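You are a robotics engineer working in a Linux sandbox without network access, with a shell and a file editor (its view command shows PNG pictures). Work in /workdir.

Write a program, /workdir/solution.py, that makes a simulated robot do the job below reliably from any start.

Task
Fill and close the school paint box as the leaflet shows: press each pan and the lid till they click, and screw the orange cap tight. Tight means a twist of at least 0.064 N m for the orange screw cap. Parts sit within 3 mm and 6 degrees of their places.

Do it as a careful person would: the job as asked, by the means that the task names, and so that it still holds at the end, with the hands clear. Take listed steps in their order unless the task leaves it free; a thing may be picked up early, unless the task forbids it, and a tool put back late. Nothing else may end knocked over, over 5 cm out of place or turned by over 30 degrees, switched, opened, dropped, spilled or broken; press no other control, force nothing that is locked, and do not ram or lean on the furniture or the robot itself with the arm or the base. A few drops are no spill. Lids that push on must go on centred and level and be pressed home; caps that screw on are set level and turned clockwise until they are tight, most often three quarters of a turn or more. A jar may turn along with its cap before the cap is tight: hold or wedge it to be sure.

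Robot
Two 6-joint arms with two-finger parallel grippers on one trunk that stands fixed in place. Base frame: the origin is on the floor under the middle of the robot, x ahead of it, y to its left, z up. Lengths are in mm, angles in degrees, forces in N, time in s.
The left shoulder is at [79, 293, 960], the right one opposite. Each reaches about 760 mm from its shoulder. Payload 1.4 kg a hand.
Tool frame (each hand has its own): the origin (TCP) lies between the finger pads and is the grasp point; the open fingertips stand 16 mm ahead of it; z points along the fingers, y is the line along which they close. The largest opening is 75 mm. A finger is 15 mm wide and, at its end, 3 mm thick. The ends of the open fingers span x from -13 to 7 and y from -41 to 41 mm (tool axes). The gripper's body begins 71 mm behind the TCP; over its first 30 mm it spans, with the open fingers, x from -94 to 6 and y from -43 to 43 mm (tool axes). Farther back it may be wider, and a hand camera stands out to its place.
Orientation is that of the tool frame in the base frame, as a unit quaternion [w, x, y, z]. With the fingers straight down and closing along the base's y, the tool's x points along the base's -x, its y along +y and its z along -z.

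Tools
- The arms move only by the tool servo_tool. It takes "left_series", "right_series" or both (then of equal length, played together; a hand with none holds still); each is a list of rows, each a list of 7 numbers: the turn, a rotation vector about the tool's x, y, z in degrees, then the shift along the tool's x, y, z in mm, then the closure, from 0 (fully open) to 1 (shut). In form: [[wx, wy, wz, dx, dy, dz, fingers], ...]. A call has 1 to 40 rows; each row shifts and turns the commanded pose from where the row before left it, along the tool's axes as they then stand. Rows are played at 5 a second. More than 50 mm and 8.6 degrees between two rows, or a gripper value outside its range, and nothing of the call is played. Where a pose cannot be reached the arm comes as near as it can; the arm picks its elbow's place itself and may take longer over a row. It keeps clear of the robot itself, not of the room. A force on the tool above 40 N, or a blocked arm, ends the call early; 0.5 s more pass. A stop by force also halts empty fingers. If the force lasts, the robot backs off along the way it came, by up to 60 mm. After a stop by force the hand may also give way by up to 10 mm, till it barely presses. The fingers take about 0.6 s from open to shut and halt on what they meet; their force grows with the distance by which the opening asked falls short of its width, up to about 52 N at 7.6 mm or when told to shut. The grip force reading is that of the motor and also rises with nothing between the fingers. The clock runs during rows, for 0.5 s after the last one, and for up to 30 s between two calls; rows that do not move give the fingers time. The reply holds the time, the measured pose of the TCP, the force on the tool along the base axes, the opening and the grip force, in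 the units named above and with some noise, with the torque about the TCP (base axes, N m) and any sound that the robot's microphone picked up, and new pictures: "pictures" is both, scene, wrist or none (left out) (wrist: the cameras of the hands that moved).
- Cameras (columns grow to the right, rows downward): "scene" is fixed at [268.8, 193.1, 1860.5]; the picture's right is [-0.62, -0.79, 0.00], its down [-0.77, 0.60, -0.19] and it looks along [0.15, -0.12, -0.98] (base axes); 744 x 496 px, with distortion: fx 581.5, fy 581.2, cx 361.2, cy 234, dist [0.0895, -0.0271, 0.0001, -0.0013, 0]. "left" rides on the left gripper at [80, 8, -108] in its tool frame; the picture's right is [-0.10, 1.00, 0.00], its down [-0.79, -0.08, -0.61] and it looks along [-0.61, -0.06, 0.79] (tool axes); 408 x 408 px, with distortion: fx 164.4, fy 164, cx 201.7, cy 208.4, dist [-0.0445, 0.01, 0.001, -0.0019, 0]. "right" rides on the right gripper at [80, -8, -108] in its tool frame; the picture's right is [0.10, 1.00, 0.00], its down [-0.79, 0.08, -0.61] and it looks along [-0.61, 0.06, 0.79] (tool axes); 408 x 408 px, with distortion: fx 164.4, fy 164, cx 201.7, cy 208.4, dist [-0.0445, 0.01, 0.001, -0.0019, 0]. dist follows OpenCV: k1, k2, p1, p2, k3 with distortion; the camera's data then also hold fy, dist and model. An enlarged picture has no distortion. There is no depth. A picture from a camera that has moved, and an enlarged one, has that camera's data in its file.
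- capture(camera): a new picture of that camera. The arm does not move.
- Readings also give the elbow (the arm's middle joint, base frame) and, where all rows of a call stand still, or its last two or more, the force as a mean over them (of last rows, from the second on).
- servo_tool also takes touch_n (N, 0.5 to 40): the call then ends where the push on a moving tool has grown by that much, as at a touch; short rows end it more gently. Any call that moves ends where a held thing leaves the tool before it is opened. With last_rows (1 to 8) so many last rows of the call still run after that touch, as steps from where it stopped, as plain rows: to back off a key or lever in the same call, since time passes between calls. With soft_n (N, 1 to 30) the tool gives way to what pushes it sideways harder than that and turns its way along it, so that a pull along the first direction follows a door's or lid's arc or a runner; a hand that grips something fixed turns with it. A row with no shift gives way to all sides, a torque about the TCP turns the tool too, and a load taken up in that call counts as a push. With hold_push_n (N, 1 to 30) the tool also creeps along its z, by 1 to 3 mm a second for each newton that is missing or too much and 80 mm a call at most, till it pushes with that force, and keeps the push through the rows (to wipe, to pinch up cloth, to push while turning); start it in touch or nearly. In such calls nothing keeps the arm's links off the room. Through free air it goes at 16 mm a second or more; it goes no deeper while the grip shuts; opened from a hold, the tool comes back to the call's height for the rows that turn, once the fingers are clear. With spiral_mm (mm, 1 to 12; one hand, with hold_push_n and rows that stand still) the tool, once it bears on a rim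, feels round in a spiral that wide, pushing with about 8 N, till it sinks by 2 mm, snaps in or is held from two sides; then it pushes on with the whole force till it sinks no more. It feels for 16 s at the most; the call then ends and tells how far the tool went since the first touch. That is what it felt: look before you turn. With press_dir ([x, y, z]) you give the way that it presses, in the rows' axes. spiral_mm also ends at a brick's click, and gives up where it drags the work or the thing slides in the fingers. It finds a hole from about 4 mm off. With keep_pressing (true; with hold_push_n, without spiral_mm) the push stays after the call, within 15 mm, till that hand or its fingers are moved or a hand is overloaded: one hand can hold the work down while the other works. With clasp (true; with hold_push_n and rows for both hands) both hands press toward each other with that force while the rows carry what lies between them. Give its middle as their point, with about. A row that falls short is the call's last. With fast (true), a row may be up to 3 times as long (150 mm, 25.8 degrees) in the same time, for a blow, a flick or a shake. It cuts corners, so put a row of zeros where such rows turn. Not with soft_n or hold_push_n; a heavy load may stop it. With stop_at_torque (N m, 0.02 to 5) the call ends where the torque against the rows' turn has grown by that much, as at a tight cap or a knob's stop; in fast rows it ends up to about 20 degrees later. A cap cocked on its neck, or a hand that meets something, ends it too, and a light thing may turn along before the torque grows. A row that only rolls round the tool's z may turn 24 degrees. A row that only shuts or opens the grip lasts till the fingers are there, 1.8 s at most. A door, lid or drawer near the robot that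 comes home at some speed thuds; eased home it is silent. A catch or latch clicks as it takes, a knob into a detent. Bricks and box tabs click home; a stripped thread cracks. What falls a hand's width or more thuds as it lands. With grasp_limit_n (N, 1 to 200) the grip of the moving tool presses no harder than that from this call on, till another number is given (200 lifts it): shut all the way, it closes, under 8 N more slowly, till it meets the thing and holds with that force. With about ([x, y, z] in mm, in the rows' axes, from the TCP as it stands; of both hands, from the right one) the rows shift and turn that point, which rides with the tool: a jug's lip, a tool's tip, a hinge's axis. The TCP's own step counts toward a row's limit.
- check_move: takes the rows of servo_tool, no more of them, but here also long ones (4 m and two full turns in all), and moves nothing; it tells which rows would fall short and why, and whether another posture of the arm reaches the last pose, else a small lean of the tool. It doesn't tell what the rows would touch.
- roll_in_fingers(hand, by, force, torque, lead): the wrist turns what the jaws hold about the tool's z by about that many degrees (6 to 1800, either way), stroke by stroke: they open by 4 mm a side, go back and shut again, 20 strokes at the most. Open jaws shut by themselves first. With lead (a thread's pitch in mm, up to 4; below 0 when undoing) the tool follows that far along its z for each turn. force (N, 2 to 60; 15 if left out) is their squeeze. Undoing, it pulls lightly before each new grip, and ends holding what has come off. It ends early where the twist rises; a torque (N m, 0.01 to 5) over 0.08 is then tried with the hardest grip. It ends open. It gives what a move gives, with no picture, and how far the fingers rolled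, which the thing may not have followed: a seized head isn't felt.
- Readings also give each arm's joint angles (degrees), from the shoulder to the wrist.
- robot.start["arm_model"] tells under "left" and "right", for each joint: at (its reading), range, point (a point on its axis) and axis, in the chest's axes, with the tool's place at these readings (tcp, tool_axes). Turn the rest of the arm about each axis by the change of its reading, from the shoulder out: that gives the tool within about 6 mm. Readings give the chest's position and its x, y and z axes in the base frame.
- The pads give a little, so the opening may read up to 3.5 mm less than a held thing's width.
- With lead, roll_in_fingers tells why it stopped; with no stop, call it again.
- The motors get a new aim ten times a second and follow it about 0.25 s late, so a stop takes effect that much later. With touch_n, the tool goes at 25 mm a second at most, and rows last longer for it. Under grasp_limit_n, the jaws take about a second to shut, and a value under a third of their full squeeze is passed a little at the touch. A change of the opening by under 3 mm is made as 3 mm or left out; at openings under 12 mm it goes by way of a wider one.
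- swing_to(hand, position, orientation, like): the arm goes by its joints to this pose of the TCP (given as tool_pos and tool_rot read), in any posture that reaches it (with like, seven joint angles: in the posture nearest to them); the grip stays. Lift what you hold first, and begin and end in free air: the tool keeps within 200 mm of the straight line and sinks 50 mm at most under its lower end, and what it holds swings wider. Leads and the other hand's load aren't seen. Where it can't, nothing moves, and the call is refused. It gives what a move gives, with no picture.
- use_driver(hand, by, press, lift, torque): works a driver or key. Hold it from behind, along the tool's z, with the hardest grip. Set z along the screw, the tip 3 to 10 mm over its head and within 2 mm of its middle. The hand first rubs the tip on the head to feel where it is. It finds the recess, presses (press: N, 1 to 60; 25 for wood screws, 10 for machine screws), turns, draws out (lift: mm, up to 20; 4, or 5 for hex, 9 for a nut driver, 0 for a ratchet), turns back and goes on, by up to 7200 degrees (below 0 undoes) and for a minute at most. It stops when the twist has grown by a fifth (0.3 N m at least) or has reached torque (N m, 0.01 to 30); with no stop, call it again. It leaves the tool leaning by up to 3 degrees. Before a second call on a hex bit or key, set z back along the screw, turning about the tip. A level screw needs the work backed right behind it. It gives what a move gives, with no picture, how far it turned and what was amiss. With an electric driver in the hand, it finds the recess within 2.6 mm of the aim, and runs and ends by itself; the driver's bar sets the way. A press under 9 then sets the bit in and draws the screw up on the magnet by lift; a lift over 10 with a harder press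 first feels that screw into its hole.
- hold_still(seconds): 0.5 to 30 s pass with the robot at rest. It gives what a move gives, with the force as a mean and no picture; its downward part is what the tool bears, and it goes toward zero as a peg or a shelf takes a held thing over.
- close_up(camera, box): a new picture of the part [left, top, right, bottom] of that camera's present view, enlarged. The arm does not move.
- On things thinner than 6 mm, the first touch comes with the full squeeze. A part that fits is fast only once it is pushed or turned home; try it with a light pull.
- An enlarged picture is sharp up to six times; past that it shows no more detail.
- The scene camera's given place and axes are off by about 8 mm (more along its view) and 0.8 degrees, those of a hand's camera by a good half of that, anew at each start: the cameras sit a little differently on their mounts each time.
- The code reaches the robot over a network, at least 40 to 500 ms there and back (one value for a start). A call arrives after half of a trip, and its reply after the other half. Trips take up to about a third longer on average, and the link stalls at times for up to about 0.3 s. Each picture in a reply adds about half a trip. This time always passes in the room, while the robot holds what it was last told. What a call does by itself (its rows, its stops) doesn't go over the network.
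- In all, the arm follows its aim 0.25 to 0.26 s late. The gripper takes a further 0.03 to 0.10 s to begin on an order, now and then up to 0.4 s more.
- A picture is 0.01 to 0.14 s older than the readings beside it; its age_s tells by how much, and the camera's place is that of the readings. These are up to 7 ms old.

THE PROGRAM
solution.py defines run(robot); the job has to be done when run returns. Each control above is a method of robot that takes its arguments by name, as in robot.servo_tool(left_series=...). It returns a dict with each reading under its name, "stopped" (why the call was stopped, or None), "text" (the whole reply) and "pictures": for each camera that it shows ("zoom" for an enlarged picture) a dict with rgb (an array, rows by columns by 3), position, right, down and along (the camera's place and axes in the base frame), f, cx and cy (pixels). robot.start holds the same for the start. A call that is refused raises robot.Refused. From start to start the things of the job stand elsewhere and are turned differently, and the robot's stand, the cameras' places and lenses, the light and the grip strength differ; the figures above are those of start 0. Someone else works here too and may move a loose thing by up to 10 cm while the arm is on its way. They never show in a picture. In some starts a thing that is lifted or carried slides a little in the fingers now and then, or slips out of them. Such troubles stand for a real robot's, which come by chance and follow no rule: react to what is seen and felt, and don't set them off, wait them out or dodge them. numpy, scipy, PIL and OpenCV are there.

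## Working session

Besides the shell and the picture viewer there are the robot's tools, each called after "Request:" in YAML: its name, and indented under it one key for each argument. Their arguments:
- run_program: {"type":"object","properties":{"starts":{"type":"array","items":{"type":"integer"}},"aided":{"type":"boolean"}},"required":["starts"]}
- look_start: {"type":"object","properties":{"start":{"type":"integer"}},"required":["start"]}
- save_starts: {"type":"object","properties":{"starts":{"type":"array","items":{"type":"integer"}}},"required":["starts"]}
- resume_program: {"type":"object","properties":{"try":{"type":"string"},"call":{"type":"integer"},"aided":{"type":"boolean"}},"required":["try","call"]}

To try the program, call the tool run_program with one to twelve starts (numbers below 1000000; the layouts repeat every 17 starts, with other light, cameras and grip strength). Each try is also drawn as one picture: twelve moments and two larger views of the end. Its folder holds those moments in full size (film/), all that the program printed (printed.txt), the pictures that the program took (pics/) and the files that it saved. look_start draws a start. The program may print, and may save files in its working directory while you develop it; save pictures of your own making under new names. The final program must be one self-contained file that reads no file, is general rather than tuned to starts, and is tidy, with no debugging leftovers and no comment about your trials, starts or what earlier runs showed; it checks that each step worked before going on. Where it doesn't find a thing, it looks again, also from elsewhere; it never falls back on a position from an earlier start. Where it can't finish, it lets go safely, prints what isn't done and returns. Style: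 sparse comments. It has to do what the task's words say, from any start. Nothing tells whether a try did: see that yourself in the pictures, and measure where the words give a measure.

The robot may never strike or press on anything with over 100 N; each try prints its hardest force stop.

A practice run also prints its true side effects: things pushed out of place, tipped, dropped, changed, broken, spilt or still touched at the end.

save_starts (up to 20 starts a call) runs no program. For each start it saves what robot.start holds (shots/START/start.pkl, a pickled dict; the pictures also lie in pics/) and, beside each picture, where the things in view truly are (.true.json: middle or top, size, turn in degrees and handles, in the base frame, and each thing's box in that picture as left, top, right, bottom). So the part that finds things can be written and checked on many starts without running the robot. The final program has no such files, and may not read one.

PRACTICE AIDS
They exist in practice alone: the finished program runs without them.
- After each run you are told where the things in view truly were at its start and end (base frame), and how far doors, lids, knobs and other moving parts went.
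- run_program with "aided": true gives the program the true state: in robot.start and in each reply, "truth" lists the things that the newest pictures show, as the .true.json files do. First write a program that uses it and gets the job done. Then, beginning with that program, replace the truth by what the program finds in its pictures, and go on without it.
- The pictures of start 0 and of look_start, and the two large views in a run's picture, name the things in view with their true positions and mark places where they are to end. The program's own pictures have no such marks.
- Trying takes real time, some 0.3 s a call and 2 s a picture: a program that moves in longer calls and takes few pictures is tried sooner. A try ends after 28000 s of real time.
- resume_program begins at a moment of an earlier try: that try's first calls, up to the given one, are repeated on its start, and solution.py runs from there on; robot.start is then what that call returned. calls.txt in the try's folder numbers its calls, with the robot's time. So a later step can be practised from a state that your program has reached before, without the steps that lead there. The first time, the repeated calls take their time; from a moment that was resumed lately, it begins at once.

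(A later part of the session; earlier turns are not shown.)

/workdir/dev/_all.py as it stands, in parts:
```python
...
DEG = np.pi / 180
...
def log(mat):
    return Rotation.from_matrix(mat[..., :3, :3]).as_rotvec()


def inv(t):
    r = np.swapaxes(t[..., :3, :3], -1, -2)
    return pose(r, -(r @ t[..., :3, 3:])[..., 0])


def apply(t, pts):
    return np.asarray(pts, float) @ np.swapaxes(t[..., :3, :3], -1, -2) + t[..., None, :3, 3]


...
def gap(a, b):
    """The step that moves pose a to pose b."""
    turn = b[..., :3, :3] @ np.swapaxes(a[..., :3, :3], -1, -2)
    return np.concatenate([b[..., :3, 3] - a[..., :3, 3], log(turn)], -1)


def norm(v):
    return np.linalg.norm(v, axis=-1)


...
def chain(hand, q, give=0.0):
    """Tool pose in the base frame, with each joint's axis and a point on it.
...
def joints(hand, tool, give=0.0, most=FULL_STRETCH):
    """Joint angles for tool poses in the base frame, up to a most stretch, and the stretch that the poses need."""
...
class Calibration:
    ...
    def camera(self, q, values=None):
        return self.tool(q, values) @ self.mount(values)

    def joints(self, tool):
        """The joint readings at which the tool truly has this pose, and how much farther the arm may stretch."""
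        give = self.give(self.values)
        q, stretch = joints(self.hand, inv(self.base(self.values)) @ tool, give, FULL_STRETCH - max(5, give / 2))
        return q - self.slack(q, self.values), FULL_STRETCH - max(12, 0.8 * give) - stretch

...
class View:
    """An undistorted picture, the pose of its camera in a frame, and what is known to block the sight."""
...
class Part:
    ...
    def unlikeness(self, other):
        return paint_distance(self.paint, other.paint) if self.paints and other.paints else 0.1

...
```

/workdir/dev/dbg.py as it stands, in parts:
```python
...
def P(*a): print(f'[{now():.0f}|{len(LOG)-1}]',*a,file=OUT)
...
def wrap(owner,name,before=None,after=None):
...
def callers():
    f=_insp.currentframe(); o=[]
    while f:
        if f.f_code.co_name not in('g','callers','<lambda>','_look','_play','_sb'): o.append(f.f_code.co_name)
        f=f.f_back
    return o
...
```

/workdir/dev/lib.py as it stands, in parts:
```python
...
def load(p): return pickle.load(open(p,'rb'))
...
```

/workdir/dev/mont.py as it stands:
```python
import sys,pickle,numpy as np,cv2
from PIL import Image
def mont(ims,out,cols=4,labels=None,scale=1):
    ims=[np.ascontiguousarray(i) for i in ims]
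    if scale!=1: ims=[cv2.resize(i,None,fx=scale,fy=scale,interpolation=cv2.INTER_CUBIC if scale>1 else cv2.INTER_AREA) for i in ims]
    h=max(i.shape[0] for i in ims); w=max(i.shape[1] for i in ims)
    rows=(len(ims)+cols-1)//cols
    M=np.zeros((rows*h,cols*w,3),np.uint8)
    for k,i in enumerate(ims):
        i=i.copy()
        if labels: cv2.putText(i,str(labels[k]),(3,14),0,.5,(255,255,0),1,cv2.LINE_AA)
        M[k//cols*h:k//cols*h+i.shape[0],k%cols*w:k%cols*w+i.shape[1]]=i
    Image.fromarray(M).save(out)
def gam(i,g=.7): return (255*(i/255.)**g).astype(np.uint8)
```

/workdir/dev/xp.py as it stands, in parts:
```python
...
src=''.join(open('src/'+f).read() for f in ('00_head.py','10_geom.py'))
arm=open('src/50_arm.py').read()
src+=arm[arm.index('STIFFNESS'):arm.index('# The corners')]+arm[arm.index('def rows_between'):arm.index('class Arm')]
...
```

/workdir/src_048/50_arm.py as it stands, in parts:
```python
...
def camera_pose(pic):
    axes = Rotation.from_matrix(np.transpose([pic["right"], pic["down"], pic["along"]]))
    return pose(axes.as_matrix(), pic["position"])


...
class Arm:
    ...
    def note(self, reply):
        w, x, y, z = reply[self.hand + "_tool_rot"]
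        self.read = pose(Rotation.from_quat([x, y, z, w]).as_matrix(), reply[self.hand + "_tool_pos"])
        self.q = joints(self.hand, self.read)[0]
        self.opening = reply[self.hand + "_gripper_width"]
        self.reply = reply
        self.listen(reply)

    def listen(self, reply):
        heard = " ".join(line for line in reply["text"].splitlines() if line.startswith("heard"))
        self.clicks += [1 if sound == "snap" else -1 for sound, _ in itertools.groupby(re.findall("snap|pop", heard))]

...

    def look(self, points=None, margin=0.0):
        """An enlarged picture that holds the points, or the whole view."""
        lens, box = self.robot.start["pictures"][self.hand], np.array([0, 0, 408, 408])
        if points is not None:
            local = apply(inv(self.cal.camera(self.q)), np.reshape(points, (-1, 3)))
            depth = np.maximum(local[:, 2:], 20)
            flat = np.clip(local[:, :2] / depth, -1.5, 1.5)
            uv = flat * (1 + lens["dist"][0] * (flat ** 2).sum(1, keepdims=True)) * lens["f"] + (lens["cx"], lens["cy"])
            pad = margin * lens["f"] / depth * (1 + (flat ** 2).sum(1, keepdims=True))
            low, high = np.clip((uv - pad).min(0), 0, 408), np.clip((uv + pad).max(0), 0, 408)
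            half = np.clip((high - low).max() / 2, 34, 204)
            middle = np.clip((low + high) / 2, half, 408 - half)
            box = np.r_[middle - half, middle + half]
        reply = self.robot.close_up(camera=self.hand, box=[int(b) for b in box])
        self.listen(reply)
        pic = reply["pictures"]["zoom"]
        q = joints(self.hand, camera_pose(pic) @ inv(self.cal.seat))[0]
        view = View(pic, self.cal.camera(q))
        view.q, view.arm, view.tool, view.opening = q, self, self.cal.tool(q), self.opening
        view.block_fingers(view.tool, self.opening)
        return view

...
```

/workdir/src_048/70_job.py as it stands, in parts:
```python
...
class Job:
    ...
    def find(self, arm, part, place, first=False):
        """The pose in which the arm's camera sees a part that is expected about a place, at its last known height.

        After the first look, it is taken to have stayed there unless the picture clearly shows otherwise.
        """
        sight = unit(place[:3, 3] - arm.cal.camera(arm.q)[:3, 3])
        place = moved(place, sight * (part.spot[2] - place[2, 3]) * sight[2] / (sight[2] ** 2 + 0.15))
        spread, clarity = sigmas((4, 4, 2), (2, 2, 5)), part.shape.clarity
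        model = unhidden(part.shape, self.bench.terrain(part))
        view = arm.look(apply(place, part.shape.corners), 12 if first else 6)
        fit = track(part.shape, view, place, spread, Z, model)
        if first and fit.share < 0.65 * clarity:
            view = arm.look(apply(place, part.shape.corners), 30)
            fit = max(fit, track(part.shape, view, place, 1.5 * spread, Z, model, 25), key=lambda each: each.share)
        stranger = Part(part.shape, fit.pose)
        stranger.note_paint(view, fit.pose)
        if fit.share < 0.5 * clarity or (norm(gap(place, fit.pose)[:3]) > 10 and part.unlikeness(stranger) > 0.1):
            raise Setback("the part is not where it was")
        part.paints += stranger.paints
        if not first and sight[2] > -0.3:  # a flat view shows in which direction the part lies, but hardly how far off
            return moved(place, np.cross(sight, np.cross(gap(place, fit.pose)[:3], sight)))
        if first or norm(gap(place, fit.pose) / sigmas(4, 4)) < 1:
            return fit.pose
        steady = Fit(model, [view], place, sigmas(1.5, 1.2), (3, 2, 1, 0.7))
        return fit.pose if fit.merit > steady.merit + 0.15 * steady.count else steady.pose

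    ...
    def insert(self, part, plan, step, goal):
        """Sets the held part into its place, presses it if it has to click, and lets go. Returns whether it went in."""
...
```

View /workdir/pics/a.png

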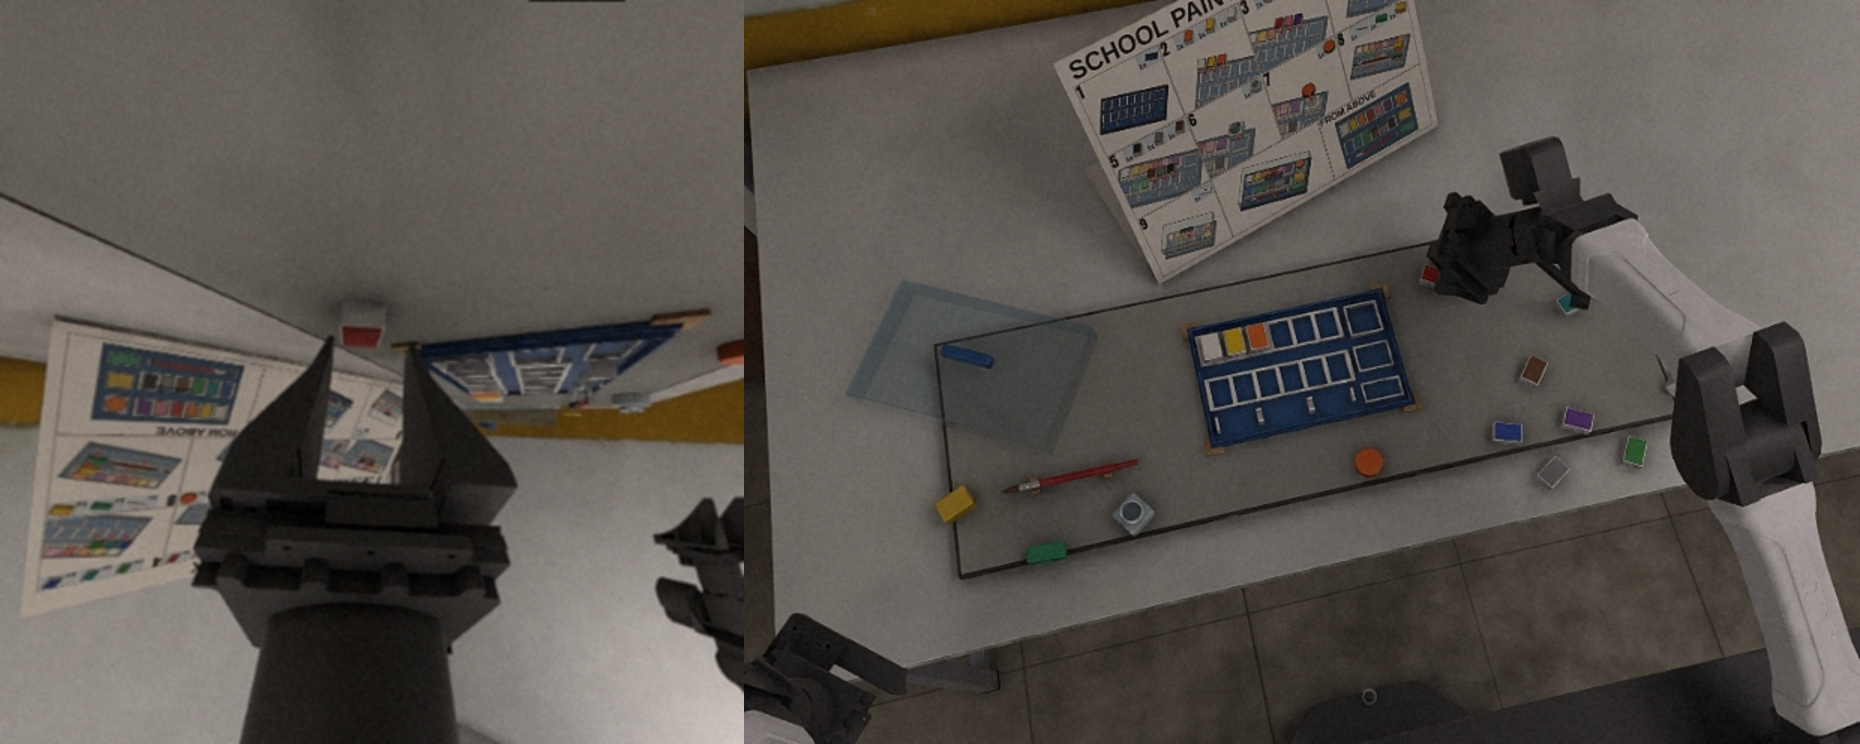

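View /workdir/runs/049_start325/film.png

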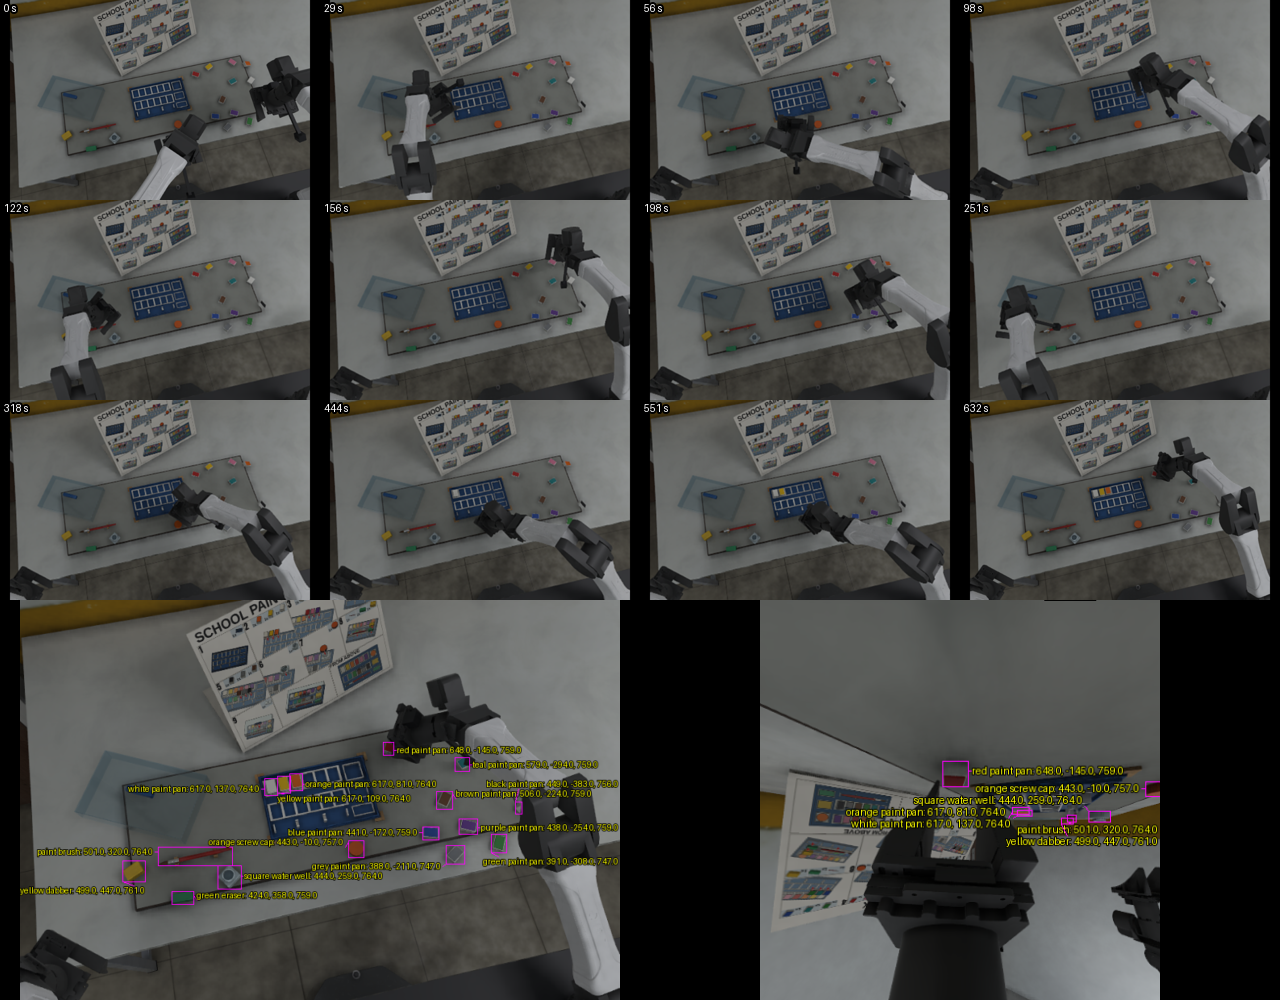

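```bash
cd /workdir && cat > dev/c4.py <<'E'
from lib import *
import collections
D=[]
for run in sorted(glob.glob('runs/04[68]_start*')):
    L=load(run+'/log.pkl')
    for i in range(1,len(L)):
        a,b=L[i-1],L[i]
        if a['hand']==b['hand'] and a['time']==b['time']:
            g=gap(chain(a['hand'],a['q'])[0],chain(b['hand'],b['q'])[0])
            D.append((norm(g[:3]),norm(g[3:])/DEG,run[-3:],i,a['tag'],b['tag'],round(a['q'][2]/DEG)))
d=np.array([x[0] for x in D]); print(len(d),np.quantile(d,[.5,.9,.99,.999]),(d>0.7).sum(),(d>1).sum(),(d>1.5).sum(),(d>2).sum())
for x in sorted(D,reverse=True)[:25]: print(round(x[0],1),round(x[1],2),*x[2:])
E
python dev/c4.py
```

```text
3254 [0.01 0.15 1.23 5.2 ] 59 41 22 12
6.6 1.11 303 470 sight_box<views_of views_of<look_in_box 55
6.5 0.95 303 468 sight_box<seat_view seat_view<seat_seen 21
6.2 0.83 308 131 check_hold<bring sight_box<<genexpr> 42
5.2 1.03 325 155 find<take find<take 25
5.2 0.71 325 157 find<take find<take 56
4.2 0.97 303 398 find<take find<take 30
3.4 0.21 325 400 sight_box<seat_view seat_view<rest_seen 59
3.2 0.43 308 376 sight_box<seat_view seat_view<rest_seen 58
3.1 0.28 325 159 find<take find<take 38
2.6 0.31 327 116 check_hold<bring sight_box<<genexpr> 43
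2.4 0.05 301 358 check_hold<offset sight_box<offset 51
2.3 0.29 303 456 check_hold<bring sight_box<<genexpr> 36
1.8 0.21 309 274 check_hold<offset sight_box<offset 46
1.7 0.26 306 31 sight_box<scan scan<survey 45
1.7 0.1 325 450 sight_box<seat_view seat_view<seat_seen 46
1.7 0.23 324 359 check_hold<offset sight_box<offset 74
1.6 0.17 309 417 sight_box<seat_view seat_view<seat_seen 69
1.6 0.11 309 339 sight_box<seat_view seat_view<seat_seen 51
1.6 0.13 314 27 sight_box<scan scan<survey 56
1.6 0.21 311 27 sight_box<scan scan<survey 68
1.6 0.13 343 254 check_hold<bring sight_box<<genexpr> 52
1.5 0.34 310 122 check_hold<bring sight_box<<genexpr> 43
1.5 0.14 311 121 check_hold<offset sight_box<offset 81
1.4 0.17 308 345 sight_box<views_of views_of<look_in_box 68
1.4 0.2 302 376 sight_box<views_of views_of<look_in_box 80
```

```bash
cd /workdir && cat runs/04[04678]_start*/trace.txt | grep "track find<take" | sed 's/.*find<take//; s/[][]/ /g' | awk '{z=$5<0?-$5:$5; if(z>5) print $1,$2,$3,$4,$5}' | sort -k5 -g | awk '{printf "%s/%s ", $1,$5} END{print NR}'; cat runs/04[04678]_start*/trace.txt | grep -c "track find<take"; cat dev/z9.py | head -40
```

```text
0.78/-14.4 0.31/-11.2 0.79/-7.3 0.3/-6.6 0.85/-6.5 0.39/-6.4 0.51/-5.5 0.34/-5.4 0.11/5.1 0.2/5.3 0.26/5.8 0.36/5.9 0.5/6.2 0.39/6.4 0.1/6.7 0.14/6.7 0.33/6.9 0.25/7.1 0.55/7.1 0.14/7.3 0.13/7.4 0.3/7.4 0.36/8.8 0.13/10.5 0.32/10.9 0.25/11. 0.23/11.1 0.53/11.8 0.7/12.5 0.29/14.7 0.75/15. 0.55/15.3 0.85/18.4 0.26/21.6 34
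5505
from lib import *
class R:
    Refused=KeyError
    def __init__(s): s.start=load('shots/4/start.pkl')
r=R(); j=Job(r); a=j.bench.arms[0]
def servo(**k):
    rows=np.array(k['left_series']); assert len(rows)<=40 and norm(rows[:,3:6]).max()<50
    for w in rows: r.T=r.T@pose(exp(w[:3]*DEG),w[3:6])
    x,y,z,w=Rotation.from_matrix(r.T[:3,:3]).as_quat(); return dict(r.start,left_tool_pos=r.T[:3,3],left_tool_rot=[w,x,y,z],stopped=None,text='')
r.T=a.read; r.servo_tool=servo; r.swing_to=lambda **k:dict(r.start,stopped=None,text='')
a.travel(pose(facing(0,0),(0,0,50)),j.bench.airspace()); print(a.tool[:3,3]); a.dip(8); a.dip(0,11); print(a.tool[:3,3]); a.cal.pin(a.q,moved(a.cal.camera(a.q),(3,0,0,0,.02,0))); print(a.tool[:3,3],a.cal.joints(a.tool)[0]-a.q)
a.touch_down(); print(a.tool[:3,3],a.press(0*X,(7,13)),a.room(a.tool)[1])
p=Part(PAN,pose(None,(-100,-200,7.5))); j.bench.parts=[p]; t=time.time(); pl=j.plan_for(p,STEPS[0]); print(time.time()-t,pl.first_grasp(p.pose,True,[(a,a.tool)]).cost,is_in_place(p.pose,STEPS[0]),[is_in_place(s.goal,s) for s in STEPS[11:]])
```

```bash
cd /workdir && cat > /tmp/e.py <<'E'
import sys
sys.path.insert(0,'dev'); from ed import *
s=open('src/50_arm.py').read()
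a=s.index('    def look(self'); b=s.index('        view = View(pic, self.cal.camera(q))')
s=s[:a]+'''    def box_around(self, points, margin):
        """The square in the camera's picture that holds the points."""
        lens = self.robot.start["pictures"][self.hand]
        local = apply(inv(self.cal.camera(self.q)), np.reshape(points, (-1, 3)))
        depth = np.maximum(local[:, 2:], 20)
        flat = np.clip(local[:, :2] / depth, -1.5, 1.5)
        uv = flat * (1 + lens["dist"][0] * (flat ** 2).sum(1, keepdims=True)) * lens["f"] + (lens["cx"], lens["cy"])
        pad = margin * lens["f"] / depth * (1 + (flat ** 2).sum(1, keepdims=True))
        low, high = np.clip((uv - pad).min(0), 0, 408), np.clip((uv + pad).max(0), 0, 408)
        half = np.clip((high - low).max() / 2, 34, 204)
        middle = np.clip((low + high) / 2, half, 408 - half)
        return [int(edge) for edge in np.r_[middle - half, middle + half]]

    def look(self, points, margin):
        """An enlarged picture that holds the points. If the arm is still swinging, it is taken again."""
        for last in (False, False, True):
            reply = self.robot.close_up(camera=self.hand, box=self.box_around(points, margin))
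            self.listen(reply)
            pic = reply["pictures"]["zoom"]
            read = camera_pose(pic) @ inv(self.cal.seat)
            if last or norm(gap(self.read, read)[:3]) < 1.5:
                break
            self.note(self.robot.hold_still(seconds=1.0))
        q = joints(self.hand, read)[0]
'''+s[b:]
open('src/50_arm.py','w').write(s)
sub('src/70_job.py','''        if fit.share < 0.5 * clarity or (norm(gap(place, fit.pose)[:3]) > 10 and part.unlikeness(stranger) > 0.1):
''','''        shift = gap(place, fit.pose)[:3]
        if fit.share < 0.5 * clarity or shift[2] > 10 or (norm(shift) > 10 and part.unlikeness(stranger) > 0.1):
''')
sub('src/70_job.py','''np.cross(sight, np.cross(gap(place, fit.pose)[:3], sight)))''','''shift - sight * (shift @ sight))''')
E
python /tmp/e.py; grep -n "\.look(" src/*.py; cat >> dev/dbg.py <<'E'
WAITS=[0]
def _hs(r,self,reply):
    if 'mean force' in reply['text'] and callers()[1:2]==['look']: WAITS[0]+=1; P('   waited',callers()[2:4])
wrap(Arm,'note',after=_hs)
E
python dev/build.py dev/dbg.py; timeout 500 python dev/z9.py | tail -1; sed -n 1,29p src/00_head.py
```

```text
src/50_arm.py:258:        view = self.look(apply(self.tool, finger_sections(OPEN)[:, :3].reshape(-1, 3)), 6)
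src/60_bench.py:130:        view = arm.look(corners((-62, -110, 10), (62, 110, 10)), 5) if middle is None else arm.look(middle, radius)
src/60_bench.py:151:            wide = arm.look(shift * Y, 260)
src/60_bench.py:153:                close = arm.look(apply(guess, corners((-62, -110, 10), (62, 110, 10))), 25)
src/60_bench.py:182:            views.append(arm.look(point, radius))
src/60_bench.py:222:            tiles.append((arm.look(point, 125), point))
src/70_job.py:173:        view = arm.look(apply(place, part.shape.corners), 12 if first else 6)
src/70_job.py:176:            view = arm.look(apply(place, part.shape.corners), 30)
src/70_job.py:231:        view = arm.look(apply(arm.tool @ part.hold, shape.corners), 7)
src/70_job.py:341:        return arm.look(apply(place, part.shape.corners), 8)
2509 lines
0.5174684524536133 5.243428984387085 False [np.True_, np.True_, np.True_, np.True_, np.True_, np.True_, np.True_]
"""Fill and close the school paint box.

All work is done in the box's frame: the origin lies under the middle of the box on the
board, x points away from the robot, y to its left. Poses are 4 x 4 matrices, in mm.
"""
import collections
import contextlib
import functools
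import itertools
import re

import cv2
import numpy as np
from scipy import ndimage
from scipy.optimize import linear_sum_assignment
from scipy.spatial.transform import Rotation

X, Y, Z = np.eye(3)
DEG = np.pi / 180
HANDS = ("left", "right")
SIDE = {"left": 1, "right": -1}


class Failure(Exception):
    """The job cannot be carried on."""


class Setback(Exception):
    """A step went wrong, but can be tried again."""
```

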